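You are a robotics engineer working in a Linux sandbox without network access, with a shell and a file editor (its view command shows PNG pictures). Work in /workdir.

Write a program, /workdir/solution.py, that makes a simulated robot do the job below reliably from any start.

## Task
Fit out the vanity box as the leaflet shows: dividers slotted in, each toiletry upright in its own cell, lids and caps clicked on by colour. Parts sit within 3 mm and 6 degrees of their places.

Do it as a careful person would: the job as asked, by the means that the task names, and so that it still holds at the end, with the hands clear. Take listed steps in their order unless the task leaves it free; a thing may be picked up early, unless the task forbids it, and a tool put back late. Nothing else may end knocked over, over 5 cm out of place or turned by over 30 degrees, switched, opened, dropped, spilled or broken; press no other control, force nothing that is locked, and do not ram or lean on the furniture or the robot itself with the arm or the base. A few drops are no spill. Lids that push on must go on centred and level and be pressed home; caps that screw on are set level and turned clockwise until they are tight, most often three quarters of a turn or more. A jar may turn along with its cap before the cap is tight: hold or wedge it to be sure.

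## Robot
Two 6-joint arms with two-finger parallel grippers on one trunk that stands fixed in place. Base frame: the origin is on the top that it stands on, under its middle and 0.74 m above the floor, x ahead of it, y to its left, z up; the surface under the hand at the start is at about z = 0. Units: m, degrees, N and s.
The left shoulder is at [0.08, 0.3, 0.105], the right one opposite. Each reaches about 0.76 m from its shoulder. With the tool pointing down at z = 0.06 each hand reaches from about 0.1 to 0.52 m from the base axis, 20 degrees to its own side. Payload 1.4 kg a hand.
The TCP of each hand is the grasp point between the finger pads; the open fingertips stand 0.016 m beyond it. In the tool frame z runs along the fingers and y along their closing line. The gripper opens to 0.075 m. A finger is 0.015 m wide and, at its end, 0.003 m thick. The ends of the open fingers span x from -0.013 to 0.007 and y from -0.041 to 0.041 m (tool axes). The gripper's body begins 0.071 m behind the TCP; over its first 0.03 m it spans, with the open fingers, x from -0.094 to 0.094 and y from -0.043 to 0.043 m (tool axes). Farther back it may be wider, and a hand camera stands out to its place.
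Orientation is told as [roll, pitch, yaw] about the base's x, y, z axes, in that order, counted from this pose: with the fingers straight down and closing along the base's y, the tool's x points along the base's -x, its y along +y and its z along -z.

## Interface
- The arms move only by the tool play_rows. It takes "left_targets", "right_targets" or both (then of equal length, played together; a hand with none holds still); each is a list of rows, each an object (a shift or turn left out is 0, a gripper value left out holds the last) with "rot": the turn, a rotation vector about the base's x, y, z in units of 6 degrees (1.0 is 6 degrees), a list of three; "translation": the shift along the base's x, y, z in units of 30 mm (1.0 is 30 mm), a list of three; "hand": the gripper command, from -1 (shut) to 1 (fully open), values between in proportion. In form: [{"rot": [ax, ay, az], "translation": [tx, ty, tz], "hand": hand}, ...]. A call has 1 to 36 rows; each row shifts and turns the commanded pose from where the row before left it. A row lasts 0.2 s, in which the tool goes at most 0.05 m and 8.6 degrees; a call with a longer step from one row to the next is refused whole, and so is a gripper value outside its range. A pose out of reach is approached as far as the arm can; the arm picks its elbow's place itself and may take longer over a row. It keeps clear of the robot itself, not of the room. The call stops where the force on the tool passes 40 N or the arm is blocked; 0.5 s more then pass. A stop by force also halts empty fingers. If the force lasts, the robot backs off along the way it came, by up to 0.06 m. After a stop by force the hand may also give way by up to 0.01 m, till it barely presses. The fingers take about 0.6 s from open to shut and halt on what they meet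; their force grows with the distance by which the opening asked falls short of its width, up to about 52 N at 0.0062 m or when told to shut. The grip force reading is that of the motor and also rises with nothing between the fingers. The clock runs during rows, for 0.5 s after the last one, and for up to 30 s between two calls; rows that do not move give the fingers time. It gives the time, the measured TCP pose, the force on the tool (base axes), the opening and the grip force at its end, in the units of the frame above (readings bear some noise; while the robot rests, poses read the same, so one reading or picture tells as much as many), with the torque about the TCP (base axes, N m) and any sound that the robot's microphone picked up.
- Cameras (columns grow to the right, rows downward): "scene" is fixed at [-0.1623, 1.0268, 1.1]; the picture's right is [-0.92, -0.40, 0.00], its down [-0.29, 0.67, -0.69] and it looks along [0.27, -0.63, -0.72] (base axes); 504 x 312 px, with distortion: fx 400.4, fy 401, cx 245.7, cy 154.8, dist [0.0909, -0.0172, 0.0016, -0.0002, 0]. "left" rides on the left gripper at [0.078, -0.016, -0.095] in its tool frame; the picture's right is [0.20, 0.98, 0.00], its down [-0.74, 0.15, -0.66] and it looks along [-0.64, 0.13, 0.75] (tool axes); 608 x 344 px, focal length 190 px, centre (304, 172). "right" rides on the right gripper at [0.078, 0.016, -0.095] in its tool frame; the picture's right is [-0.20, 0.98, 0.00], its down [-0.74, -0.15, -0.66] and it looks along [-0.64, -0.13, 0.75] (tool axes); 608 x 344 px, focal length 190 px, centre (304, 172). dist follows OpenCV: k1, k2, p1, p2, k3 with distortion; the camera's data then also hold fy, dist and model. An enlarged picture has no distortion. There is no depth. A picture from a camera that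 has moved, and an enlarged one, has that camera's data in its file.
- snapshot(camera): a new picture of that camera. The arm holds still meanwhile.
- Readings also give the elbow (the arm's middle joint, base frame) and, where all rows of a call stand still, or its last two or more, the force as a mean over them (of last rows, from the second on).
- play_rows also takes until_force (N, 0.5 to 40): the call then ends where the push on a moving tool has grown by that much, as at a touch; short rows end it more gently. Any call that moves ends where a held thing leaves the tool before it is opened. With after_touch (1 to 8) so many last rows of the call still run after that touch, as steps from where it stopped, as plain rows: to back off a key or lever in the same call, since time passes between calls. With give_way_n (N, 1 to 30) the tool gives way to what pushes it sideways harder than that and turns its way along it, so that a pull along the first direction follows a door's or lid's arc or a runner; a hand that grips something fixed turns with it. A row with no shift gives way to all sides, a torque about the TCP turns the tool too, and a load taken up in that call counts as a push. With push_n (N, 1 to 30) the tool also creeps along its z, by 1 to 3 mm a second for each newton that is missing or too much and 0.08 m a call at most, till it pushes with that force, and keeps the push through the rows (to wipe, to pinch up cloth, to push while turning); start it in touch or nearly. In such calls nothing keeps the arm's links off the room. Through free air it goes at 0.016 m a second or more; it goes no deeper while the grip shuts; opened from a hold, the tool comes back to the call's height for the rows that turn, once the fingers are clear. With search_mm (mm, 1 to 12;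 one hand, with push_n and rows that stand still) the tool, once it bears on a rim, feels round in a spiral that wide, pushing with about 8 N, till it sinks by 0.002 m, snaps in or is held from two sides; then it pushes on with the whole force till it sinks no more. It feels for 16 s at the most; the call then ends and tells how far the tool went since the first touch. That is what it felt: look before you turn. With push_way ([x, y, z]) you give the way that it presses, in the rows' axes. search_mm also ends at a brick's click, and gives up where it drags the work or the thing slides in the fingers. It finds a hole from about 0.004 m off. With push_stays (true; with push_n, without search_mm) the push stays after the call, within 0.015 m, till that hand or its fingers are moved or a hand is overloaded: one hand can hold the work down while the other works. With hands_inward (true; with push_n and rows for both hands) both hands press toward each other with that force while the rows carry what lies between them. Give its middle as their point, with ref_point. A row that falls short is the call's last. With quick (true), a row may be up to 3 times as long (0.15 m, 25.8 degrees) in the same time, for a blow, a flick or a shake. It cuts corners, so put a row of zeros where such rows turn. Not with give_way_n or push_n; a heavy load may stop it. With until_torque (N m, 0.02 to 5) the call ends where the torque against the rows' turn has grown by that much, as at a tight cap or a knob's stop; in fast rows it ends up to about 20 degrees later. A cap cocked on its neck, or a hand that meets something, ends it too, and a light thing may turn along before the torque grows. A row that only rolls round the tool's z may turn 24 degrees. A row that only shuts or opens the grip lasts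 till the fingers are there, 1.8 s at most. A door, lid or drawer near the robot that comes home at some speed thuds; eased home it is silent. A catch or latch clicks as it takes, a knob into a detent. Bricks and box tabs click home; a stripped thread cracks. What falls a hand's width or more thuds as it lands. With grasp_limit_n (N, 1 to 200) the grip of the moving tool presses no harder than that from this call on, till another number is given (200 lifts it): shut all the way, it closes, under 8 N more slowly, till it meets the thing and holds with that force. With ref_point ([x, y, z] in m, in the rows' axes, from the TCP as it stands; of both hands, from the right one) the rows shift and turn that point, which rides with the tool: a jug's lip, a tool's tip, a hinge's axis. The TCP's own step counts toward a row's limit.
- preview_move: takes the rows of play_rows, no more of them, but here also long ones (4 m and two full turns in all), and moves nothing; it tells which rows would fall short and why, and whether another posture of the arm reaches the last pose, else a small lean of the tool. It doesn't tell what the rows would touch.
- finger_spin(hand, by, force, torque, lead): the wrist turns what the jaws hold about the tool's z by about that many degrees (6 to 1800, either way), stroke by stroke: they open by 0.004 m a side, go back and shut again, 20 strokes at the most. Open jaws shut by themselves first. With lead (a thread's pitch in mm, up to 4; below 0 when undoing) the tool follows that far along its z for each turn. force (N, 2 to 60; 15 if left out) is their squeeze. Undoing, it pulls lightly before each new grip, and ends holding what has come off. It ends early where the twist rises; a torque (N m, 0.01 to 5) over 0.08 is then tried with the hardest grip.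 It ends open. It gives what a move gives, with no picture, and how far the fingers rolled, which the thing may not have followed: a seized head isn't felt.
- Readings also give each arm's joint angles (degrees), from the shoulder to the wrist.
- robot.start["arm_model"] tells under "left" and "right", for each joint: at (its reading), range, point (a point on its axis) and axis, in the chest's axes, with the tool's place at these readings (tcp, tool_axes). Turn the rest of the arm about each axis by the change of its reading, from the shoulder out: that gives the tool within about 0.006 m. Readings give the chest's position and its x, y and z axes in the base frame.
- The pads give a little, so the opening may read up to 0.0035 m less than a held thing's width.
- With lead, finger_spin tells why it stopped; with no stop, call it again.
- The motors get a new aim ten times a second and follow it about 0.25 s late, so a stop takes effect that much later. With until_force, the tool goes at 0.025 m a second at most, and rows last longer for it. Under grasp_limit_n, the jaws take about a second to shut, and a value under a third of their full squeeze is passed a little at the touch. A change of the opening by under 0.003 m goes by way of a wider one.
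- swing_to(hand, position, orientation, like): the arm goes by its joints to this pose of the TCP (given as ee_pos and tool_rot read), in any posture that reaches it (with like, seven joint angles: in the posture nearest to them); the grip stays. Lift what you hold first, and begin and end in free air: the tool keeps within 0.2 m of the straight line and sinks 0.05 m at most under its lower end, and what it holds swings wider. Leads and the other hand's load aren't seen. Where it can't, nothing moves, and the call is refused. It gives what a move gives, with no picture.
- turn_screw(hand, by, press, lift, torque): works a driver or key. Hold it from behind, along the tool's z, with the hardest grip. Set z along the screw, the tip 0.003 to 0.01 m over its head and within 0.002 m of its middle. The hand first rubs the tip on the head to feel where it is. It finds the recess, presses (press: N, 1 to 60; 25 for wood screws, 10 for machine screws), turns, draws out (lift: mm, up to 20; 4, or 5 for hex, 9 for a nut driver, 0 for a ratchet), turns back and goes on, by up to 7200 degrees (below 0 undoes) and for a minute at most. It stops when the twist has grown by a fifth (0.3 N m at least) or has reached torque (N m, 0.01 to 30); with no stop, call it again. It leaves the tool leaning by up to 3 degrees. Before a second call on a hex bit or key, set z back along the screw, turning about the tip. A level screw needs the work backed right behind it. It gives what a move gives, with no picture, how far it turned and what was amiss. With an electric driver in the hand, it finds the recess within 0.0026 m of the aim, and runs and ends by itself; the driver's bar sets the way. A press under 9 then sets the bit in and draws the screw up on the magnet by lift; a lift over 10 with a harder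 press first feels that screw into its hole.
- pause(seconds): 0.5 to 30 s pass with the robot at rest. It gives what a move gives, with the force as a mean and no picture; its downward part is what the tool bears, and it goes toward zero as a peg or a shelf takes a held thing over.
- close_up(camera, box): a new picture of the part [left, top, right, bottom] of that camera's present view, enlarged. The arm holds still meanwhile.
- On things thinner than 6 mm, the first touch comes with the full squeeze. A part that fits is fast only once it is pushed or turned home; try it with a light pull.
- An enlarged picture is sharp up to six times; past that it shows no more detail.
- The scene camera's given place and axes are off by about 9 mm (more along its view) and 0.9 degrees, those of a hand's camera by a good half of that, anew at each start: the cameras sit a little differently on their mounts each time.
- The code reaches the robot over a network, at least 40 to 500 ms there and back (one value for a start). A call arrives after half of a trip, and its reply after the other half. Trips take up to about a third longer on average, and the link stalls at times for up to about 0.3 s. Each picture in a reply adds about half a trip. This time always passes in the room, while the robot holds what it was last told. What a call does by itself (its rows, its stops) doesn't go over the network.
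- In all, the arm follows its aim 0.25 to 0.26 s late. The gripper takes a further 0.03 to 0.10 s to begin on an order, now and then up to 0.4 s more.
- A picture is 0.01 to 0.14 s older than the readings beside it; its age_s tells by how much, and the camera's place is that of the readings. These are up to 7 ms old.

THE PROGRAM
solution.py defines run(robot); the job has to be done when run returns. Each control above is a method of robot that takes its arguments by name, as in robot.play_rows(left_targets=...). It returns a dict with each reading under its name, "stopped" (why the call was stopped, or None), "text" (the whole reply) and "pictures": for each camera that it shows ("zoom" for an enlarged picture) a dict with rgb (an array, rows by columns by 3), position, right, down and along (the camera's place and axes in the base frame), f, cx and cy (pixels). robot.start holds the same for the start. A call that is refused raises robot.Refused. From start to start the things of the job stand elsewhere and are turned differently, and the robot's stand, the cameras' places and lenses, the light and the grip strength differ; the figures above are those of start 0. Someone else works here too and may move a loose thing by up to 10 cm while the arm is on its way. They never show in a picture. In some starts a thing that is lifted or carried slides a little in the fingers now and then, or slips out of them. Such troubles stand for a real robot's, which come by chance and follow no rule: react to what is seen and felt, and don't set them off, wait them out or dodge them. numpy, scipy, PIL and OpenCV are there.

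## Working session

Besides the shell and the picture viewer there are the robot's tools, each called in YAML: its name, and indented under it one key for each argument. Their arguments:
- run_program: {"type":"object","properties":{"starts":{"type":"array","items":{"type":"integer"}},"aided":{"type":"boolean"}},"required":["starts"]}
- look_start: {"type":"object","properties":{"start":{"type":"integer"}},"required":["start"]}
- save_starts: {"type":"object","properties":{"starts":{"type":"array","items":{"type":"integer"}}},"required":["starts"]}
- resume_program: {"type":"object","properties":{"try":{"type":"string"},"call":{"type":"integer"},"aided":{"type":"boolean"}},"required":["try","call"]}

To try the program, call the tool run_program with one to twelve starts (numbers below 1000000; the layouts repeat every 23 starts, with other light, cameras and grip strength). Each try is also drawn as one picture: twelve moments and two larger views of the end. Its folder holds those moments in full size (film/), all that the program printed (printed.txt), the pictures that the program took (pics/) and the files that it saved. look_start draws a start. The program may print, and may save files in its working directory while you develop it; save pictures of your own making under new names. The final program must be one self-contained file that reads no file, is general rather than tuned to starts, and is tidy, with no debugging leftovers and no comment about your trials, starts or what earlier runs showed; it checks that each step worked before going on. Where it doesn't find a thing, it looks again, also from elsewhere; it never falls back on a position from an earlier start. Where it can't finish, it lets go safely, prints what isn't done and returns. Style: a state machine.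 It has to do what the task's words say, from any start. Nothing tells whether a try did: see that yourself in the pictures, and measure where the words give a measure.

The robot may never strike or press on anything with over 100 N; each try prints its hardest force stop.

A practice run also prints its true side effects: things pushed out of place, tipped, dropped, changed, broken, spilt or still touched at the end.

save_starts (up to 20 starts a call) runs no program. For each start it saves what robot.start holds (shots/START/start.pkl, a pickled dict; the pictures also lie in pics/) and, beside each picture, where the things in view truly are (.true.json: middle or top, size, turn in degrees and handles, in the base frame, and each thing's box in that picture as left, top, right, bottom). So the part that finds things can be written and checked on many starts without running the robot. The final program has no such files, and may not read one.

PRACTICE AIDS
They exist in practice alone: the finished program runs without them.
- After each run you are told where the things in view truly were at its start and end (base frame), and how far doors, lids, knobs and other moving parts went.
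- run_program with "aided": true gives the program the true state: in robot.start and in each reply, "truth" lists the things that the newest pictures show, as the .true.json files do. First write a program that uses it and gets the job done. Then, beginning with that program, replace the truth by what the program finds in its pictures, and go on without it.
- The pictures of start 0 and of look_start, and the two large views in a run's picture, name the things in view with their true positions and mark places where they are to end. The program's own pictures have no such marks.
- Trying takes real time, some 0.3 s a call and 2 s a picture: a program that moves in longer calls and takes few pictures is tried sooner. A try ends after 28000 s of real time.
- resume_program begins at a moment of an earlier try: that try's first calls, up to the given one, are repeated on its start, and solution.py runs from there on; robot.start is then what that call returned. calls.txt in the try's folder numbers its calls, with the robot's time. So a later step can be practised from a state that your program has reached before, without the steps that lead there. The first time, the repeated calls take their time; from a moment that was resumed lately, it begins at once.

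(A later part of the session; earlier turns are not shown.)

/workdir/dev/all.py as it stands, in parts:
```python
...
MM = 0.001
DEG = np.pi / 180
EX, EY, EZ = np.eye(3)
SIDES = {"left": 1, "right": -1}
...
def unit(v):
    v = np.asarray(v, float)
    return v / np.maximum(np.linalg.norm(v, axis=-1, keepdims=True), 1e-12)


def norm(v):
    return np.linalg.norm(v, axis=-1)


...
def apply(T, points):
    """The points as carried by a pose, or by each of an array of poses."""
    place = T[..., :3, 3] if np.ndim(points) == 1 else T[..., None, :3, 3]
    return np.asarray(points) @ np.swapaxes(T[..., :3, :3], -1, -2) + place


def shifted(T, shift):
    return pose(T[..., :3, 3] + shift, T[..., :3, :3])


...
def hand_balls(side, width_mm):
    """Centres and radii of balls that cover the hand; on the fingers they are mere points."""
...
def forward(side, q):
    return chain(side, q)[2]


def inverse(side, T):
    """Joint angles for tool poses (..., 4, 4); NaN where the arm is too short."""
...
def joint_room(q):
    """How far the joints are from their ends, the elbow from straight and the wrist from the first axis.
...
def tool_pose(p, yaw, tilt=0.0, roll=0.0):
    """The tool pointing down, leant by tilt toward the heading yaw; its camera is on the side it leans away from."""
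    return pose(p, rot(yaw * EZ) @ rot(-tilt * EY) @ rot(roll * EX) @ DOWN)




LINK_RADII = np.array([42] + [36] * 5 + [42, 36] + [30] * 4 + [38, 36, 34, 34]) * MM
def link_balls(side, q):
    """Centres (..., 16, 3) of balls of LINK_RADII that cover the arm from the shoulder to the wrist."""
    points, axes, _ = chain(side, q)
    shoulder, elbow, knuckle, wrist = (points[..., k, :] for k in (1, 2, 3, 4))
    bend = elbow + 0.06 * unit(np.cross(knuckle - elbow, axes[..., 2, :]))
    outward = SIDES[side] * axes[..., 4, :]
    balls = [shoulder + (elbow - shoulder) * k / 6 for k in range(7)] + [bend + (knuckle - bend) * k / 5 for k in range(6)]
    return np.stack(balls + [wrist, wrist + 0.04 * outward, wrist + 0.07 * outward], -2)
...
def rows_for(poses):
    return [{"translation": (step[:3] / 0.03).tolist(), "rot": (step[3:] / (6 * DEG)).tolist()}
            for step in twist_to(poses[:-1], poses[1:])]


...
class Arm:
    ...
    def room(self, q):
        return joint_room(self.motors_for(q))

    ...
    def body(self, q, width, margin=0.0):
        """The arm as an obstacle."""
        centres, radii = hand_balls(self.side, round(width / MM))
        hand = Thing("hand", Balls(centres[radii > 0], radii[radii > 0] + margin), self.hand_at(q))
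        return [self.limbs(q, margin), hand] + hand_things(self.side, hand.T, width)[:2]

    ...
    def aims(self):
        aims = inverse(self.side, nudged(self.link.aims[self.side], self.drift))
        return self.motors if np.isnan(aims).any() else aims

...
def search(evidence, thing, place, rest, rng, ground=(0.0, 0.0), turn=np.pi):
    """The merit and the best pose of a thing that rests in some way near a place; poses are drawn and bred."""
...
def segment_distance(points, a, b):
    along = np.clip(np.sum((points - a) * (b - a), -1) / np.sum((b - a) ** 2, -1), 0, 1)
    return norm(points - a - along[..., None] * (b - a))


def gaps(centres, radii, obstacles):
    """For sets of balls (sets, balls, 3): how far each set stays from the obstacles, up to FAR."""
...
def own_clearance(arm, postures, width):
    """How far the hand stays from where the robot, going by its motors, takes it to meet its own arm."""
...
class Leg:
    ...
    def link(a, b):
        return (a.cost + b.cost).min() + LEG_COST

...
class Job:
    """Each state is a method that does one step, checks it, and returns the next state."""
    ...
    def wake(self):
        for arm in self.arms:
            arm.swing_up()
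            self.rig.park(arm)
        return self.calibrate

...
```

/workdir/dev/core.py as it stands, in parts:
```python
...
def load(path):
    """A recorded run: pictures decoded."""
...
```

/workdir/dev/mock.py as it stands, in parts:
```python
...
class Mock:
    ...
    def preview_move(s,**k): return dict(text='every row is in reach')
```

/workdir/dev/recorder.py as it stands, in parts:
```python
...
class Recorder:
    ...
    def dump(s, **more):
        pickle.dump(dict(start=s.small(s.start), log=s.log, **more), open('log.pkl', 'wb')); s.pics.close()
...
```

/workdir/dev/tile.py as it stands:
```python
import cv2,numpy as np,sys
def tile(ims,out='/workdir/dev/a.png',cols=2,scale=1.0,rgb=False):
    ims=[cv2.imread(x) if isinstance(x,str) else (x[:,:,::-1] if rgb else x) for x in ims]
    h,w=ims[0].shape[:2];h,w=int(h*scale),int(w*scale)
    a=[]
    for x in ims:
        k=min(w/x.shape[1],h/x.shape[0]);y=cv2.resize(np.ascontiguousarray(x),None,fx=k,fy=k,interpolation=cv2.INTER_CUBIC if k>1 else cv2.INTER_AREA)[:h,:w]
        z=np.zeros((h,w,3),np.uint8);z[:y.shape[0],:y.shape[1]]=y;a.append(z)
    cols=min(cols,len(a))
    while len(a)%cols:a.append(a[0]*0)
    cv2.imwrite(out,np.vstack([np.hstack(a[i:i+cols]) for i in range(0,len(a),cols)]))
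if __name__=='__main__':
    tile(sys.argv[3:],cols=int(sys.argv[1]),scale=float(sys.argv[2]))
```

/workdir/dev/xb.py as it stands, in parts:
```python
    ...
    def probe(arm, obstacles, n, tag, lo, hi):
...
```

```bash
cd /workdir && cat src/d_shapes.py && cat dev/core.py && cat build.sh && ls dev | tr '\n' ' '
```

```text
# ---------------------------------------------------------------- the box and its parts (mm; origin in the middle of the foot)

FLOOR, RIM = 10.0, 46.0
COLUMN, ROW = 63.0, 57.0


def box_shape():
    inner, wall, pitch = (92, 83), (96, 87), (COLUMN, ROW)
    solids = [cuboid((-wall[0], wall[0]), (-wall[1], wall[1]), (0, FLOOR - 0.1), "wood"),
              cuboid((-inner[0], inner[0]), (-inner[1], inner[1]), (1, FLOOR), "felt")]
    for s in (-1, 1):
        solids.append(cuboid((s * wall[0], s * 104), (-95, 95), (0, RIM), "wood"))
        solids.append(cuboid((-wall[0], wall[0]), (s * wall[1], s * 95), (0, RIM), "wood"))
        for axis, piece in itertools.product((0, 1), (0, 1, 2)):
            corners = []
            for z, slot in ((FLOOR - 0.1, 6), (RIM - 6.5, 6), (RIM, 9.6)):
                end, a, b = wall[1 - axis], (pitch[1 - axis] - slot) / 2, (pitch[1 - axis] + slot) / 2
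                ranges = [(s * inner[axis], s * wall[axis]), ((-end, -b), (-a, a), (b, end))[piece]]
                corners.append(cuboid(ranges[axis], ranges[1 - axis], (z,), "wood")[0])
            solids.append((np.vstack(corners), "wood"))
    return Blocks(solids)


def divider_shape(length, pitch, notches_up):
    notched, whole = ((17, 34), (0, 17)) if notches_up else ((0, 17), (17, 34))
    end, a, b = length / 2, pitch / 2 - 3, pitch / 2 + 3
    return Blocks([cuboid((-end, end), (-2.5, 2.5), whole, "ply")]
                  + [cuboid(span, (-2.5, 2.5), notched, "ply") for span in ((-end, -b), (-a, a), (b, end))])


def turned_shape(*bands):
    """A Lathe from its outline, foot first, as (radius, height, paint from there on); both ends are bevelled."""
    (foot, _, paint), (top, height, top_paint) = bands[0], bands[-1]
    return Lathe([(0, 0, paint), (foot - 1.5, 0, paint), (foot, 1.5, paint), *bands[1:-1],
                  (top, height - 1.3, bands[-2][2]), (top - 1.3, height, top_paint), (0, height, None)])


def bottle_shape(paint, height, collar, neck):
    shoulder, neck_foot = height - 24, height - 11
    return turned_shape((21.5, 0, paint), (21.5, 0.38 * shoulder, "label"), (21.5, 0.94 * shoulder, paint),
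                        (21.5, shoulder, paint), (collar, neck_foot, paint), (neck, neck_foot, "white"),
                        (neck, height, "white"))


def pot_shape(paint, filling, radius):
    return Lathe([(0, 0, paint), (radius - 1.5, 0, paint), (radius, 1.5, paint), (radius, 12, "label"),
                  (radius, 43.5, paint), (radius, 46.5, paint), (radius - 3.6, 46.5, paint), (radius - 3.6, 53.7, paint),
                  (radius - 4.9, 55, paint), (radius - 6, 55, filling), (0, 55, None)])


def cover_shape(paint, radius, height, bore, depth):
    return Lathe([(0, depth, paint), (bore, depth, paint), (bore, 0, paint), (radius, 0, paint),
                  (radius, height - 1.5, paint), (radius - 1.5, height, paint), (0, height, None)])


class Part(Thing):
    """A thing that goes into the box.

    kind is "divider", "round", "carton" or "cover"; home is its pose in the box's frame, or for a cover in that of
    its host; band is the range of heights (mm) at which the fingers can hold it. Where only the print tells its top from
    its foot, lettering holds points (columns, rows, 3) that are printed on while those opposite in height are blank.
    shunned lists the arms and poses of their hands with which handling it went wrong.
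    """

    def __init__(self, name, kind, shape, paint, home, band, host=None, lettering=None):
        super().__init__(name, shape, None, paint)
        self.kind, self.home, self.band, self.host = kind, home, band, host
        self.lettering, self.top_known = lettering, lettering is None
        self.round = isinstance(shape, Lathe)
        self.size = shape.bounds[1] - shape.bounds[0]
        self.weight = {"divider": 0.15, "cover": 0.05}.get(kind, 0.8)
        self.cover, self.placed, self.lost, self.attempts, self.shunned = None, False, False, 0, []
        if host:
            host.cover = self
        rolls = (0, 90) if kind == "carton" else (0,)
        self.rests = [UPRIGHT] + [(tilt, play, roll) for roll in rolls for tilt, play in ((90, 0), (45, 35))]
        self.rests += [(180, 0, 0)] * (kind != "carton") + [(160, 15, 0)] * (kind == "cover")

    def reversed(self, T):
        """The pose T with top and foot exchanged."""
        return T @ pose(2 * self.middle, spin(0, np.pi))

    def wear_cover(self):
        """Once its cover is on, the two are one solid."""
        seat = self.cover.home[2, 3] / MM
        top = [(r, seat + z, paint) for r, z, paint in self.cover.shape.profile[3:]]
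        body = [node for node in self.shape.profile if node[1] < seat - 0.1]
        self.shape, self.cover.T = Lathe(body + top), None
        self.middle, self.reach, self.size = np.mean(self.shape.bounds, 0), self.shape.reach, np.ptp(self.shape.bounds, axis=0)
        if top[0][0] == body[-1][0]:
            self.band = (self.band[0], top[-1][1])


def leaflet_parts():
    """The parts in the leaflet's order. The box's front is at its -y; columns and rows count from the middle cell."""
    def cell(column, row, yaw=0):
        return flat_pose(column * COLUMN * MM, row * ROW * MM, yaw * DEG, FLOOR * MM)

    def cover(name, host, shape, seat):
        return Part(name, "cover", shape, host.paint, pose(seat * MM * EZ), (0, shape.bounds[1][2] / MM), host)

    def lettering(columns, low, high):
        return np.array([[(x, y, z) for z in np.arange(low, high)] for x, y in columns]) * MM

    def carton(name, paint, height, column):
        stripes = [cuboid((-24.8, 24.8), (-21.55, 21.55), (z - 1.8, z + 1.8), "any") for z in (4, height - 4)]
        shape = Blocks([cuboid((-25, 25), (-21.5, 21.5), (0, height), paint)] + stripes)
        columns = itertools.product(np.r_[-20:-14, 15:21], (-21.5, 21.5))
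        return Part(name, "carton", shape, paint, cell(column, 0), (10, height), None, lettering(columns, 0.64 * height - 6, 0.64 * height + 6))

    long, short = divider_shape(191, COLUMN, True), divider_shape(173, ROW, False)
    dividers = [Part("long divider", "divider", long, "ply", cell(0, s / 2), (14, 34)) for s in (1, -1)]
    dividers += [Part("short divider", "divider", short, "ply", cell(s / 2, 0, 90), (14, 34)) for s in (-1, 1)]
    rose = Part("rose water bottle", "round", bottle_shape("pink", 84, 12, 8), "pink", cell(-1, 1), (15, 60))
    oil = Part("hair oil bottle", "round", bottle_shape("green", 94, 13, 9.5), "green", cell(0, 1), (15, 70))
    talc = Part("talc tin", "round", turned_shape((22.5, 0, "yellow"), (22.5, 86, "yellow"), (16.3, 94, "yellow"),
                                                  (14, 94, "steel"), (14, 102, "steel")), "yellow", cell(1, 1), (20, 86))
    caps = [cover("hair oil cap", oil, cover_shape("green", 13.3, 19, 10.5, 13), 83),
            cover("rose water cap", rose, cover_shape("pink", 11.8, 19, 9, 13), 73)]
    tub_shape = turned_shape((22, 0, "white"), (22, 69.5, "white"), (23, 69.5, "white"), (23, 79, "white"))
    tub = Part("cotton bud tub", "round", tub_shape, "white", cell(-1, 0), (15, 68), None,
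               lettering(22 * spin(2, np.arange(0, 360, 5) * DEG)[:, :2, 0], 48, 67))
    cartons = [carton("sandal soap carton", "orange", 66, 0), carton("henna carton", "purple", 76, 1)]
    pots, lids = [], []
    for column, name, paint, filling, radius in ((-1, "cold cream", "blue", "snow", 23.5), (0, "balm", "red", "balm", 21.5),
                                                 (1, "face clay", "black", "clay", 22.5)):
        pots.append(Part(name + " pot", "round", pot_shape(paint, filling, radius), paint, cell(column, -1), (12, 46.5)))
        pots[-1].cues = [paint, filling]
        lids.append(cover(name + " lid", pots[-1], cover_shape(paint, radius, 13, radius - 3, 9), 46.5))
    return dividers + [rose, oil, talc] + caps + [tub] + cartons + pots + lids


# ---------------------------------------------------------------- what else stands on the table (mm)

BOARD_TOP = 8.0
RACK_SLOTS = (-130, -80, -30, 20)


def board_shape(with_rails):
    rails = [cuboid((x + s * 3, x + s * 7), (-90, 90), (BOARD_TOP, 18), "any") for x in RACK_SLOTS for s in (-1, 1)]
    return Blocks([cuboid((-160, 160), (-135, 135), (0, BOARD_TOP), "board")] + rails * with_rails)


def leaflet_shape():
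    """A sheet that leans back on a prop."""
    def prism(outline, half_width, paint):
        return np.array([(x, y, z) for x, z in outline for y in (-half_width, half_width)]) * MM, paint

    return Blocks([prism(((0, 7), (149, 264), (152, 262), (3, 5)), 210, "paper"),
                   prism(((2, 0), (150, 258), (200, 0)), 195, "any")])


def slab(name, x, y, z):
    return Thing(name, Blocks([cuboid(x, y, z, "any")]), np.eye(4))


def post(x, y, radius, height):
    return Thing("stand", Lathe([(0, 0, "any"), (radius, 0, "any"), (radius, height, "any"), (0, height, None)]), flat_pose(x, y))


# ---------------------------------------------------------------- the robot's own shape (mm, in the tool's frame)

# A finger, level by level: z, its far and near edge in x, its inner and outer face in y from the pad.
FINGER_LEVELS = np.array([(16, -4.1, 7, 0, 2.6), (3, -15, 7.4, 0, 4.7), (-12, -27.2, 7.5, 0.6, 7.2),
                          (-35, -47.6, 8.4, 1.9, 15.8), (-50, -71.3, 6.3, 4.1, 24.4), (-61, -94, 5.6, 3, 26.2)])
FINGERS = {s: Blocks([(np.array([(x, s * y, z) for z, far, near, *ys in pair for x in (far, near) for y in ys]) * MM, "black")
                      for pair in zip(FINGER_LEVELS, FINGER_LEVELS[1:])]) for s in (-1, 1)}
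SLIDES = {s: Blocks([cuboid((-44, 7), (s * 26, -s * 42), (-68, -59), "any")]) for s in (-1, 1)}
PALM = Blocks([cuboid((-85, 9), (-44, 44), (-83, -62), "any"), cuboid((-72, -14), (-30, 30), (-190, -83), "any")])
FINGERTIP = np.array([(x, 0, FINGER_LEVELS[0, 0]) for x in FINGER_LEVELS[0, 1:3]]) * MM
WIDEST = 0.075


def hand_things(side, T, width):
    """The fingers, then the rest of the hand that its own camera sees."""
    jaws = {s: T @ pose(s * width / 2 * EY) for s in (-1, 1)}
    return ([Thing("finger", FINGERS[s], jaws[s]) for s in (-1, 1)]
            + [Thing("slide", SLIDES[SIDES[side]], jaws[SIDES[side]]), Thing("palm", PALM, T)])


@lru_cache(maxsize=None)
def hand_balls(side, width_mm):
    """Centres and radii of balls that cover the hand; on the fingers they are mere points."""
    balls = []
    for z in (16, 12, 8, 4, 0, -4, -8, -12, -17, -22, -28, -35, -42, -50, -56, -61, -68):
        far, near, inner, outer = (np.interp(-z, -FINGER_LEVELS[:, 0], FINGER_LEVELS[:, k]) for k in range(1, 5))
        section = [(x, outer) for x in np.linspace(far, near, int((near - far) / (6 - z / 8)) + 2)]
        section += [(x, inner) for x in np.linspace(far, near, 3)]
        balls += [(x, s * (width_mm / 2 + y), z, 0) for x, y in section for s in (-1, 1)]
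    balls += [(x, y, -70, 14) for x in np.linspace(-76, -4, 5) for y in np.linspace(-32, 32, 5)]
    balls += [(-44, 0, z, 32) for z in (-105, -135, -165)]
    balls += [(x, -SIDES[side] * 9, -116, 12) for x in (0, 20, 40, 60)] + [(86, -SIDES[side] * 18, -104, 20)]
    balls = np.array(balls) * MM
    return balls[:, :3], balls[:, 3]
import glob,os,sys,pickle
sys.path.insert(0,'/workdir/dev')
from tile import tile
exec(compile(''.join(open(f).read() for f in sorted(glob.glob('/workdir/src/*.py'))+['/workdir/dev/hooks.py']),'/workdir/dev/all.py','exec'))
open('/workdir/dev/all.py','w').write(''.join(open(f).read() for f in sorted(glob.glob('/workdir/src/*.py'))+['/workdir/dev/hooks.py']))
np.set_printoptions(suppress=True,linewidth=170,precision=3)
def picT(c): 
    U,_,V=np.linalg.svd(np.array([c['right'],c['down'],c['along']]).T); return pose(c['position'],U@V)
def readT(r,side): return pose(r[side+'_ee_pos'],Rotation.from_euler('xyz',r[side+'_tool_rot'],degrees=True).as_matrix()@np.diag([-1.,1,-1]))
def draw(view,things,world,scale=2,gamma=0.8):
    im=cv2.resize(np.uint8(255*(view.rgb/255)**gamma),None,fx=scale,fy=scale,interpolation=cv2.INTER_CUBIC)
    for t in things:
        P,uv,ac,pa,_=expected_edges(view,t,world,500)
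        for u in uv: cv2.circle(im,tuple(np.int32(np.round(((u+0.5)*scale-0.5)*16))),12,(255,0,255),-1,cv2.LINE_AA,4)
    return im
class Lazy(dict):
    def __init__(s,p,path): super().__init__(p);s.path=path
    def __getitem__(s,k):
        v=super().__getitem__(k)
        if k!='rgb': return v
        f=open(s.path+'/pics.bin','rb');f.seek(v[0]);return cv2.imdecode(np.frombuffer(f.read(v[1]),np.uint8),1)
def load(path):
    """A recorded run: pictures decoded."""
    if not os.path.exists(path): path=sorted(glob.glob(f'/workdir/runs/{path}*'))[0]
    D=pickle.load(open(path+'/log.pkl','rb'))
    for r in [D['start']]+[e[2] for e in D['log']]:
        if not isinstance(r,str):
            for k,p in r['pictures'].items():
                if isinstance(p['rgb'],tuple): r['pictures'][k]=Lazy(p,path)
                else: p['rgb']=cv2.imdecode(p['rgb'],1)
    return D
class Replay:
    """Answers the program's calls from a recorded run."""
    class Refused(Exception): pass
    class End(BaseException): pass
    def __init__(s,D,upto=None): s.start,s.log,s.i,s.upto=D['start'],D['log'],0,upto or len(D['log'])
    def __getattr__(s,name):
        def call(**k):
            if s.i>=s.upto or s.log[s.i][0]!=name: raise s.End(f'{s.i} {name}')
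            r=s.log[s.i][2];s.i+=1
            if isinstance(r,str): raise s.Refused(r)
            return r
        return call
U6=np.r_[[1e3]*3,[1/DEG]*3]
def truth(s):
    import json
    T={}
    for c in ['scene','left','right']:
        for t in json.load(open(f'/workdir/shots/{s%23}/pics/000_{c}.true.json'))['things']: T[(t['name'],tuple(t['centre']))]=t
    return list(T.values())
def views_of(D,tags=('cal','survey','wall')):
    link=Link(Replay(D));arms={s:Arm(link,s) for s in SIDES};end=D['notes'][-1];V=[]
    for a,e,w in zip(arms.values(),end['errors'],end['white']): a.errors,a.white=e,w
    for n in D['notes']:
        if n['tag'] in tags:
            a=arms[n['side']];p=list(D['log'][n['call']][2]['pictures'].values())[0]
            v=View(p['rgb'],p['f'],(p['cx']-.5,p['cy']-.5),a.camera_for(n['motors'],a.errors),a.white)
            v.hiders=hand_things(a.side,v.T@inv(a.mount),n.get('width',0.075));v.tag=n['tag'];V.append(v)
    return V,end['box']
def rectify(V,origin,ex,ey,nx,ny):
    P=origin+np.arange(nx)[None,:,None]*ex+np.arange(ny)[:,None,None]*ey;S=[]
    for v in V:
        e=Evidence(v,v.hiders);uv=v.project(P);r,c=e.pixels(uv);ok=v.inside(uv)&(cv2.erode(e.depth,np.ones((3,3)))[r//4,c//4]>8)
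        S.append(np.where(ok[...,None],sample(v.rgb,uv)/v.white*140,np.nan))
    import warnings;warnings.simplefilter('ignore')
    return np.uint8(np.clip(np.nan_to_num(np.nanmedian(S,0)),0,255))
def track(path):
    """Per moving call: index, side, aims per row (joints), motors before and after, reply."""
    D=pickle.load(open(sorted(glob.glob(f'/workdir/runs/{path}'))[-1]+'/log.pkl','rb')) if isinstance(path,str) else path
    r=D['start'];off=D.get('offset',0);S=pickle.loads(D['states'][min(D['states'])]) if D.get('states') else dict(aims={s:readT(r,s) for s in SIDES},reading=r);aims=dict(S['aims']);r=S['reading'];out=[]
    for i,(name,k,rep,_) in enumerate(D['log']):
        if isinstance(rep,str) or 'left_ee_pos' not in rep or name=='preview_move': continue
        if name=='swing_to': aims[k['hand']]=readT({k['hand']+'_ee_pos':k['position'],k['hand']+'_tool_rot':k['orientation']},k['hand'])
        for side in SIDES:
            if side+'_targets' in k:
                A=[aims[side]]
                for row in k[side+'_targets']: A.append(nudged(A[-1],np.r_[np.array(row.get('translation',[0,0,0]))*.03,np.array(row.get('rot',[0,0,0]))*6*DEG]))
                aims[side]=A[-1];out.append((i+1+off,side,inverse(side,np.array(A)),inverse(side,readT(r,side)),inverse(side,readT(rep,side)),rep))
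        for s in SIDES:
            if rep['stopped'] or 'now the measured one' in rep['text'] or s+' hand out of reach' in rep['text']: aims[s]=readT(rep,s)
        r=rep
    return out
#!/bin/bash
# build.sh -> final solution.py ;  build.sh dev [extra.py ...] -> development build with hooks and the recorder
cd /workdir; if [ $# = 0 ]; then cat src/*.py | grep -v '  # dev$' > solution.py; else shift; cat src/*.py dev/hooks.py "$@" dev/recorder.py > solution.py; fi
python3 -c "import ast;ast.parse(open('/workdir/solution.py').read())"
a.png all.py b.png b1.py b2.py b2.sh b2_0.pkl b2_1.pkl bb.sh boxfits.pkl c1.py c10.py c11.py c12.py c13.py c14.py c15.py c16.py c17.py c18.py c19.py c2.py c20.py c21.py c22.py c23.py c24.py c25.py c26.py c27.py c28.py c29.py c3.py c30.py c31.py c4.py c5.py c6.py c7.py c8.py c9.py core.py data.py e1.py e2.py e3.py e4.py e5.py edit.py g1.py hooks.py itemfits.pkl j1.py j2.py j3.py j4.py j5.py j6.py j7.py j8.py kin.py log.pkl mock.py mos0.png mos1.png mos10.png mos11.png mos12.png mos13.png mos14.png mos15.png mos16.png mos17.png mos18.png mos19.png mos2.png mos20.png mos21.png mos22.png mos3.png mos4.png mos5.png mos6.png mos7.png mos8.png mos9.png mv.py o1.txt o2.txt p1.py p2.py p3.py p4.py plot.py q1.py q2.py q3.py r1.py r2.py recorder.py room0.pkl room1.pkl room10.pkl room11.pkl room12.pkl room13.pkl room14.pkl room15.pkl room16.pkl room17.pkl room18.pkl room19.pkl room2.pkl room20.pkl room21.pkl room22.pkl room3.pkl room4.pkl room5.pkl room6.pkl room7.pkl room8.pkl room9.pkl rp.py sc0.png sc1.png sc2.png sc3.png sc4.png t1.py t2.py t3.py t4.py tab.py tile.py v1.py v2.py variants.py x1.py x2.py x3.py x4.py x5.py x6.py x7.py x8.py x9.py xa.py xb.py xr.py 
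```

View /workdir/runs/024_start53/film.png

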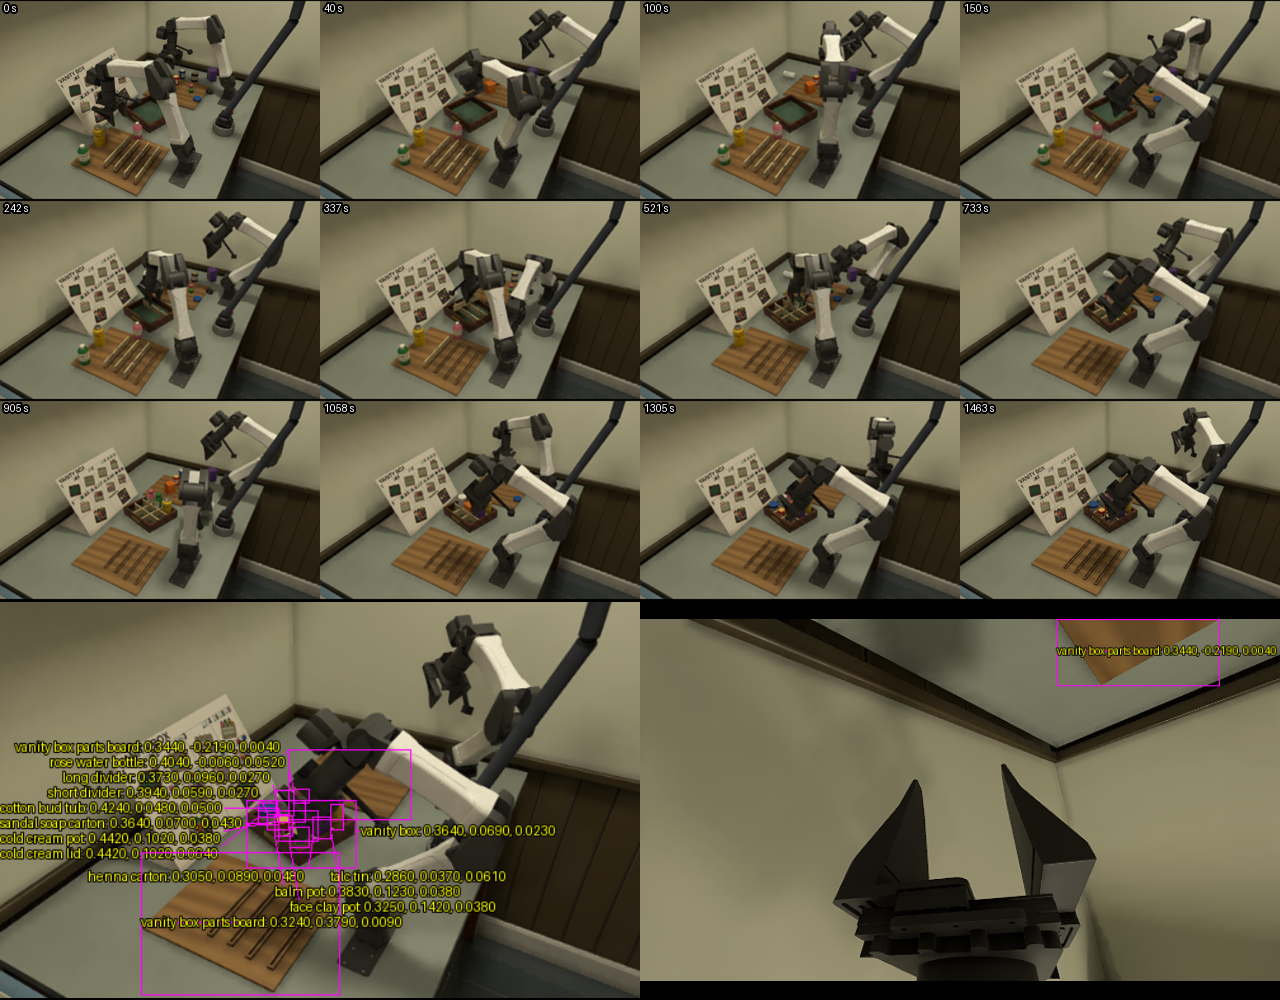

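```bash
cd /workdir/dev && cat recorder.py && cat > /tmp/a.py <<'E'
from core import *
for n in (46,47,53):
    D=load(f'024_start{n}');k=0
    for i,e in enumerate(D['log']):
        if e[0]=='preview_move' and not isinstance(e[2],str) and 'fall short' in e[2]['text']:
            k+=1
            if k<3: print(n,i+1,e[2]['text'][:900],{a for a in e[2] if not a.startswith(('left','right'))})
E
PYTHONPATH=. python3 /tmp/a.py
```

```text
# ---- development only
import pickle, time, traceback, resource
class Recorder:
    def __init__(s, robot):
        s.robot, s.start, s.Refused, s.log = robot, robot.start, robot.Refused, []
        s.pics = open('pics.bin', 'wb')
    def small(s, r):
        if isinstance(r, str): return r
        out = {}
        for n, p in (r.get('pictures') or {}).items():
            data = cv2.imencode('.png', np.ascontiguousarray(p['rgb']), [cv2.IMWRITE_PNG_COMPRESSION, 1])[1].tobytes()
            out[n] = {**p, 'rgb': (s.pics.tell(), len(data))}; s.pics.write(data)
        return {**r, 'pictures': out}
    def __getattr__(s, name):
        def call(**k):
            t = time.time()
            try:
                r = getattr(s.robot, name)(**k)
            except s.Refused as e:
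                s.log.append((name, k, str(e), 0)); print('REFUSED', name, e); raise
            s.log.append((name, k, s.small(r), time.time() - t))
            if r['stopped']: print(f'   [{len(s.log)}] stopped:', r['stopped'][:110])
            if 'hand out of reach' in r['text']: say('SHORT', r['text'].split('as the arm can:')[1][:110].split('\n')[0])
            return r
        return call
    def dump(s, **more):
        pickle.dump(dict(start=s.small(s.start), log=s.log, **more), open('log.pkl', 'wb')); s.pics.close()
_run = run
def run(robot):
    global REC, NOTES
    REC = Recorder(robot); NOTES = []; t = time.time(); c = time.process_time()
    try:
        _run(REC)
    except Exception:
        print(traceback.format_exc()[-900:])
    finally:
        print(f'calls {len(REC.log)} pics {sum(n in ("snapshot", "close_up") for n, *_ in REC.log)} real {time.time() - t:.0f} cpu {time.process_time() - c:.0f} MB {resource.getrusage(0).ru_maxrss // 1000}')
        REC.dump(notes=NOTES, states=STATES, offset=OFFSET0); open('say.txt', 'w').write('\n'.join(LINES))Traceback (most recent call last):
  File "/tmp/a.py", line 1, in <module>
    from core import *
  File "/workdir/dev/core.py", line 3, in <module>
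    from tile import tile
  File "/workdir/dev/tile.py", line 1, in <module>
    import cv2,numpy as np,sys
ModuleNotFoundError: No module named 'cv2'
```

```bash
cd /workdir/dev && cat > xc.py <<'E'

def run(robot):
    import re
    job = Job(robot); rng = np.random.default_rng(5)
    job.wake()
    out = []
    for arm in job.arms:
        arm.errors = np.zeros(24)
    for arm in job.arms:
        other = job.rig.other(arm); s = SIDES[arm.side]
        for what, count in (('mast', 330), ('other', 170), ('own', 200)):
            n = 0
            while n < count:
                if what == 'mast':
                    a, r, z = rng.uniform(-2.0, 2.0), rng.uniform(0.09, 0.25), (rng.uniform(0, 0.06) if n % 3 else rng.uniform(0.06, 0.35))
                    c = np.zeros(3)
                elif what == 'other':
                    a, r, z = s * rng.uniform(-0.2, 1.9), rng.uniform(0.09, 0.22), (rng.uniform(0, 0.06) if n % 3 else rng.uniform(0.06, 0.25))
                    c = np.array([0.06, -0.3 * s, 0])
                else:
                    a, r, z = rng.uniform(-1.8, 1.8), rng.uniform(0.10, 0.25), (rng.uniform(0, 0.06) if n % 3 else rng.uniform(0.06, 0.25))
                    c = np.array([0.06, 0.3 * s, 0])
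                way = -np.array([np.cos(a), np.sin(a), 0])
                T = tool_pose(c - r * way + z * EZ, rng.uniform(-np.pi, np.pi), rng.normal(0, 0.45), rng.normal(0, 0.1))
                line = np.array([shifted(T, d * way) for d in np.arange(0, 24) * 4 * MM])
                q = inverse(arm.side, line)
                ok = joint_room(q) > 2 * DEG
                if not ok[:14].all(): continue
                line, q = line[ok], q[ok]
                obs = job.room.stands[:2] if what == 'mast' else other.body(other.posture, 0.075) if what == 'other' else []
                centres, radii = hand_balls(arm.side, 75)
                balls = np.concatenate([apply(line, centres), link_balls(arm.side, q)[:, 3:]], 1)
                g = gaps(balls, np.r_[radii, LINK_RADII[3:]], obs) if obs else own_clearance(arm, q, 0.075) + 0.012
                if g[0] < (0.04 if obs else 0.03) or g[-1] > -0.0 or (obs and own_clearance(arm, q, 0.075).min() < 0.01): continue
                up = inverse(arm.side, shifted(line[0], 0.08 * EZ - 0.05 * way))
                if not joint_room(up) > 0: continue
                keys = forward(arm.side, np.linspace(arm.motors, up, 11)[1:])
                poses = np.array([job.rig.link.aims[arm.side], *keys, *line])
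                try:
                    text = robot.preview_move(**{arm.side + '_targets': rows_for(poses)})['text']
                except robot.Refused as e:
                    text = 'refused'
                n += 1
                out.append((arm.side, what, line, other.motors, text))
    pickle.dump(out, open('probe.pkl', 'wb'))
E
cd .. && ./build.sh dev dev/xc.py
```

```text
(no output)
```

run_program:
  starts: [0]

```text
start 0: the program ran to its end; ended at 167 s after 1406 calls; force stops 0; side effects: none; picture: runs/025_start0/film.png
truly, at the start (base frame, m): vanity box middle [0.29, 0.154, 0.023], turned -177.0 degrees; long divider middle [0.163, 0.485, 0.025], turned -90.0 degrees; short divider middle [0.263, 0.485, 0.025], turned -90.0 degrees; long divider middle [0.213, 0.485, 0.025], turned -90.0 degrees; short divider middle [0.313, 0.485, 0.025], turned -90.0 degrees; rose water bottle middle [0.239, 0.615, 0.05], turned 179.0 degrees; hair oil bottle middle [0.298, 0.321, 0.047], turned 95.0 degrees; talc tin middle [0.593, 0.497, 0.051], turned -33.0 degrees; cotton bud tub middle [0.304, -0.298, 0.022], turned 176.0 degrees; sandal soap carton middle [0.491, -0.2, 0.033], turned -85.0 degrees; henna carton middle [0.477, -0.073, 0.038], turned 84.0 degrees; cold cream pot middle [0.371, -0.276, 0.028], turned 2.0 degrees; balm pot middle [0.037, -0.165, 0.028], turned 104.0 degrees; face clay pot middle [0.35, -0.152, 0.036], turned -175.0 degrees; rose water cap middle [0.26, -0.269, 0.012], turned 180.0 degrees; hair oil cap middle [0.255, -0.094, 0.018], turned 39.0 degrees
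truly, at the end (base frame, m): vanity box middle [0.29, 0.154, 0.023], turned -177.0 degrees; long divider middle [0.163, 0.485, 0.025], turned -90.0 degrees; short divider middle [0.263, 0.485, 0.025], turned -90.0 degrees; long divider middle [0.213, 0.485, 0.025], turned -90.0 degrees; short divider middle [0.313, 0.485, 0.025], turned -90.0 degrees; rose water bottle middle [0.239, 0.615, 0.05], turned 179.0 degrees; hair oil bottle middle [0.298, 0.321, 0.047], turned 95.0 degrees; talc tin middle [0.593, 0.497, 0.051], turned -33.0 degrees; cotton bud tub middle [0.304, -0.298, 0.022], turned 176.0 degrees; sandal soap carton middle [0.491, -0.2, 0.033], turned -85.0 degrees; henna carton middle [0.477, -0.073, 0.038], turned 84.0 degrees; cold cream pot middle [0.371, -0.276, 0.028], turned 2.0 degrees; balm pot middle [0.037, -0.165, 0.028], turned 104.0 degrees; face clay pot middle [0.35, -0.152, 0.036], turned -175.0 degrees; cold cream lid middle [0.095, -0.011, 0.007], turned -15.0 degrees; vanity box parts board middle [0.293, 0.485, 0.009], turned -90.0 degrees
calls 1406 pics 0 real 885 cpu 34 MB 142
```

```bash
cd /workdir/dev && cat > z2.py <<'E'
from core import *
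import re,collections
P=pickle.load(open('/workdir/runs/025_start0/probe.pkl','rb'))
B=[];C=collections.Counter()
for side,what,line,om,text in P:
    m=re.search(r'\(row (\d+): ([^;]*); short by ([\d.]+) m and ([\d.]+)',text)
    if not m: C[what,text[:30]]+=1;B.append((side,what,line,om,None,None,None));continue
    k=int(m[1])-11
    C[what,m[2],k>0]+=1
    if k>0: B.append((side,what,line,om,k,m[2],float(m[3])))
if __name__=='__main__':
  for k,v in C.items(): print(k,v)
  for what,key in (('mast','body'),('other','other'),('own','')):
    R=[]
    for side,w,line,om,k,why,sh in B:
        if w==what and k and key in why:
            T=line[k];q=inverse(side,T);c,r=hand_balls(side,75);h=apply(T,c);L=link_balls(side,q)
            if what=='mast': d=norm(h[:,:2])-r;dl=norm(L[:,:2])-LINK_RADII
            else:
                O=link_balls(side,q)[:7] if what=='own' else link_balls('left' if side=='right' else 'right',om)
                d=(cdist(h,O)-LINK_RADII[:len(O)]).min(1)-r;dl=(cdist(L[9:],O)-LINK_RADII[:len(O)]).min(1)-LINK_RADII[9:]
            j=d.argmin()
            R.append((d.min()/MM,dl.min()/MM,dl.argmin(),*c[j]/MM,h[j,2]/MM,sh/MM,T[2,3]/MM,np.degrees(np.arctan2(h[j,1],h[j,0]))))
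    R=np.array(R);print(what,len(R),np.percentile(np.minimum(R[:,0],R[:,1]),[0,5,25,50,75,95,100]))
    if what=='mast': print(R[np.argsort(np.minimum(R[:,0],R[:,1]))][::8].round())
E
python3 z2.py
```

```text
('mast', 'every row is in reach') 262
('mast', "the arm would meet the robot's body", True) 329
('mast', "the arm would meet the robot's body", False) 57
('mast', 'the arm would meet the other arm', False) 11
('other', "the arm would meet the robot's body", False) 149
('other', "the arm would meet the robot's body", True) 86
('other', 'the arm would meet the other arm', True) 90
('other', 'every row is in reach') 15
('own', "the arm would meet the robot's body", True) 341
('own', "the arm would meet the robot's body", False) 43
('own', 'every row is in reach') 16
('mast', 'joint 4 at its end (1 is at the shoulder)', False) 1
mast 329 [ -6.746   3.306  20.887  30.806  41.003  48.845 109.129]
[[  62.   -7.   15.  -44.    0. -165.  243.    5.   97.   80.]
 [  -1.  110.   12.   86.  -18. -104.  123.    6.   20.   -1.]
 [   3.   59.   13.  -94.   64.  -61.  136.    5.   61.  -43.]
 [   5.   67.   13.  -94.  -64.  -68.  178.    3.   77.  144.]
 [   8.   65.   10.   86.  -18. -104.  115.    3.   31.   27.]
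 [  12.   10.   15.  -94.   64.  -61.  119.    4.   47.   24.]
 [  13.   87.   14.  -94.  -64.  -61.  147.    3.   43.   51.]
 [  16.  123.   12.   86.  -18. -104.  159.    6.   32.   86.]
 [  26.   17.   14.  -76.  -16.  -70.  102.    6.   35.  -33.]
 [  18.   72.   14.  -76.    0.  -70.  128.    6.   27.  -38.]
 [  20.   72.   14.  -76.   16.  -70.  103.    7.    6.  -33.]
 [  23.  115.   12.   86.   18. -104.   98.    3.    9.  -46.]
 [  25.   59.   12.  -80.  -64.  -68.  112.    6.   36.  -33.]
 [  25.   49.   10.  -94.   64.  -68.  101.    4.   45.   11.]
 [  28.   26.   14.  -94.  -40.  -68.  103.    5.   46.  -18.]
 [  26.   53.   11.   86.   18. -104.   69.    5.   29.   78.]
 [  33.   27.   15.  -76.  -16.  -70.  105.    3.   35.   46.]
 [  28.   33.   11.  -94.   64.  -68.   94.    4.   46.   28.]
 [  29.   39.   14.    6.  -64.  -68.   76.    4.   22.  -35.]
 [  30.   92.   12.    7.  -40.   16.   84.    4.   97.  -20.]
 [  30.   69.   14.  -32.  -64.  -61.  114.    6.   44.    6.]
 [  31.   73.   12.    6.   64.  -68.  101.    7.   34.  -10.]
 [  32.   57.   11.  -44.   64.  -61.  119.    5.   46.   46.]
 [  33.   73.   13.  -37.  -64.  -68.  101.    7.   26.   -5.]
 [  34.   77.   12.  -19.   64.  -61.  117.    4.   50.  -32.]
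 [  36.   64.   15.    6.   64.  -61.  109.    6.   42.   96.]
 [  36.   87.   11.    6.   64.  -61.  105.    4.   39.    2.]
 [  72.   38.   15.   86.  -18. -104.   79.    5.   51.   66.]
 [  39.   79.   15.  -76.  -16.  -70.  111.    5.    7.  -87.]
 [  40.   59.   12.  -23.   64.  -68.   73.    5.    6.    1.]
 [  41.   99.   11.    6.  -62.  -50.   79.    7.   34.   16.]
 [  41.   75.   15.    6.  -62.  -50.   72.    6.   14. -122.]
 [  42.  103.   12.    6.   62.  -50.  110.    6.   56.  -21.]
 [  43.  112.   10.    6.   62.  -50.   66.    7.   20.  -26.]
 [  70.   44.   15.  -76.   16.  -70.  109.    6.   43. -114.]
 [  45.   74.   14.    7.   57.  -42.   80.    4.   39.  152.]
 [  46.  109.   10.    8.  -53.  -35.   68.    6.   32.   -0.]
 [  47.   83.   10.    6.   62.  -50.   55.    7.    2.   -9.]
 [  48.   82.   15.    7.  -40.   16.   35.    6.   46. -118.]
 [  49.   79.   14.  -94.   64.  -68.   59.    4.    1.  146.]
 [  50.   60.   12.  -94.   64.  -68.   40.    3.   13.  -49.]
 [ 109.  148.   15.  -57.  -64.  -61.  131.    6.   46.   24.]]
other 90 [-10.218  -4.162   3.665  10.367  18.197  44.725  66.993]
own 341 [-7.526 -3.334  0.745  3.186 13.522 32.534 35.111]
```

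```bash
cd /workdir/dev && cat > z3.py <<'E'
from z2 import *
from scipy.optimize import least_squares
def pts(side,T):
    q=inverse(side,T);c,r=hand_balls(side,75);return np.vstack([apply(T,c),link_balls(side,q)[3:]]),np.r_[r,LINK_RADII[3:]],np.vstack([c,np.zeros((13,3))+np.arange(3,16)[:,None]*MM])
S=[]
for side,w,line,om,k,why,sh in B:
    if w in('mast',) and k and 'body' in why:
        way=unit(line[1][:3,3]-line[0][:3,3]);S.append((side,shifted(line[k],-sh*way)))
X=np.array([pts(*s)[0] for s in S]);r=pts(*S[0])[1];loc=pts(*S[0])[2]
def cyl(X,R,H):
    a=norm(X[...,:2])-R;b=X[...,2]-H
    return np.hypot(np.maximum(a,0),np.maximum(b,0))+np.minimum(np.maximum(a,b),0)
def model(p,X):
    return np.stack([cyl(X,p[0],p[1]),segment_distance(X,np.array([p[2],p[3],0.05]),np.array([p[4],p[5],0.5]))-p[6]])-r
f=lambda p:model(p,X).min((0,2))/MM
o=least_squares(f,[0.05,0.06,0,0,-0.15,0,0.03],loss='cauchy',f_scale=2,x_scale=0.01);print(o.x/MM,np.percentile(f(o.x),[0,2,5,25,50,75,95,98,100]))
M=model(o.x,X);R=[]
for m,x,e in zip(M,X,f(o.x)): pass
for i,e in enumerate(f(o.x)):
    a,j=np.unravel_index(M[:,i].argmin(),M[:,i].shape);R.append((e,a,*loc[j]/MM,*X[i,j]/MM))
R=np.array(R);R=R[np.argsort(R[:,0])];print(R[::9].round(),R[-8:].round())
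E
python3 z3.py
```

```text
[  53.259   53.74    28.941   -2.499 -186.064    5.097   19.527] [-20.305 -11.699  -8.529  -1.558   0.016   1.227   6.278   9.454  73.998]
[[ -20.    0.    7.  -40.   16.   30.  -13.   -2.]
 [ -11.    1.   86.  -18. -104.   32.   -2.  109.]
 [  -8.    1.   86.  -18. -104.    7.   23.  142.]
 [  -6.    1.   86.  -18. -104.   14.  -27.  130.]
 [  -5.    1.   15.   15.   15.  -31.  -42.  233.]
 [  -3.    0.   86.  -18. -104.   19.   67.   48.]
 [  -3.    0.    6.   64.  -68.   49.  -13.   34.]
 [  -2.    0.   -4.   38.   16.  -39.  -32.   -3.]
 [  -2.    1.   15.   15.   15.   -2.   38.  194.]
 [  -2.    0.    7.  -38.   16.   16.  -49.   31.]
 [  -1.    0.    6.   62.  -50.   50.   -8.   52.]
 [  -1.    1.   15.   15.   15.  -61.  -35.  146.]
 [  -1.    0.  -94.   64.  -68.   50.  -14.   29.]
 [  -1.    1.   15.   15.   15.  -65.   53.  240.]
 [  -1.    0.    7.   44.   -8.   44.   29.   51.]
 [  -1.    0.    8.  -53.  -35.   33.  -41.   46.]
 [  -0.    0.   -4.  -57.  -42.   44.   30.   53.]
 [  -0.    0.   -1.  -53.  -35.   53.    3.   54.]
 [  -0.    0.    7.  -57.  -42.   51.   16.   52.]
 [   0.    0.    7.   40.   16.   53.    3.   38.]
 [   0.    0.  -14.  -48.  -22.   53.   -3.   54.]
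 [   0.    0.  -11.   41.    8.  -23.  -48.   49.]
 [   0.    0.    7.   40.   16.   53.   -6.   18.]
 [   1.    0.    7.  -40.   16.   54.   -6.   45.]
 [   1.    0.  -36.   48.  -22.   44.  -31.   52.]
 [   1.    0.  -17.   51.  -28.   42.   33.   53.]
 [   1.    1.  -60.  -62.  -50.   24.    4.  107.]
 [   1.    0.    8.   53.  -35.  -26.   48.   48.]
 [   1.    0.    7.   40.   16.   55.    2.   32.]
 [   2.    0.  -71.   62.  -50.   41.   20.   55.]
 [   2.    0.  -13.   45.  -12.   -6.   55.   54.]
 [   2.    1.  -94.   40.  -61.  -31.  -14.  134.]
 [   3.    1.  -94.  -40.  -61.   40.    8.   72.]
 [   4.    1.  -94.  -40.  -61.  -17.  -24.  137.]
 [   5.    1.  -94.  -64.  -61.   20.  -22.   99.]
 [   7.    1.    8.  -48.  -22.   30.  -16.   99.]
 [  12.    1.    6.   62.  -50.  -25.   30.  142.]] [[   9.    1.  -94.   40.  -61.   20.  -28.   98.]
 [  10.    1.    6.  -64.  -68.  -42.  -21.  150.]
 [  12.    1.  -94.  -40.  -61.   25.   25.   95.]
 [  12.    1.    6.   62.  -50.  -25.   30.  142.]
 [  14.    1.  -76.  -16.  -70.   35.   36.  105.]
 [  18.    1.  -94.  -40.  -61.  -47.  -19.  283.]
 [  62.    0.   86.  -18. -104.   26.  120.   97.]
 [  74.    0.    6.  -62.  -50.   93.   81.   79.]]
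```

```bash
cd /workdir && python3 -c "
import cv2,numpy as np,glob
fs=[sorted(glob.glob(f'runs/024_start{n}/film/*'))[0] for n in (46,47,50,53)];print(fs)
ims=[cv2.resize(cv2.imread(f),(500,312)) for f in fs]
cv2.imwrite('dev/a.png',np.vstack([np.hstack(ims[:2]),np.hstack(ims[2:])]))"
```

```text
['runs/024_start46/film/00_0s.png', 'runs/024_start47/film/00_0s.png', 'runs/024_start50/film/00_0s.png', 'runs/024_start53/film/00_0s.png']
```

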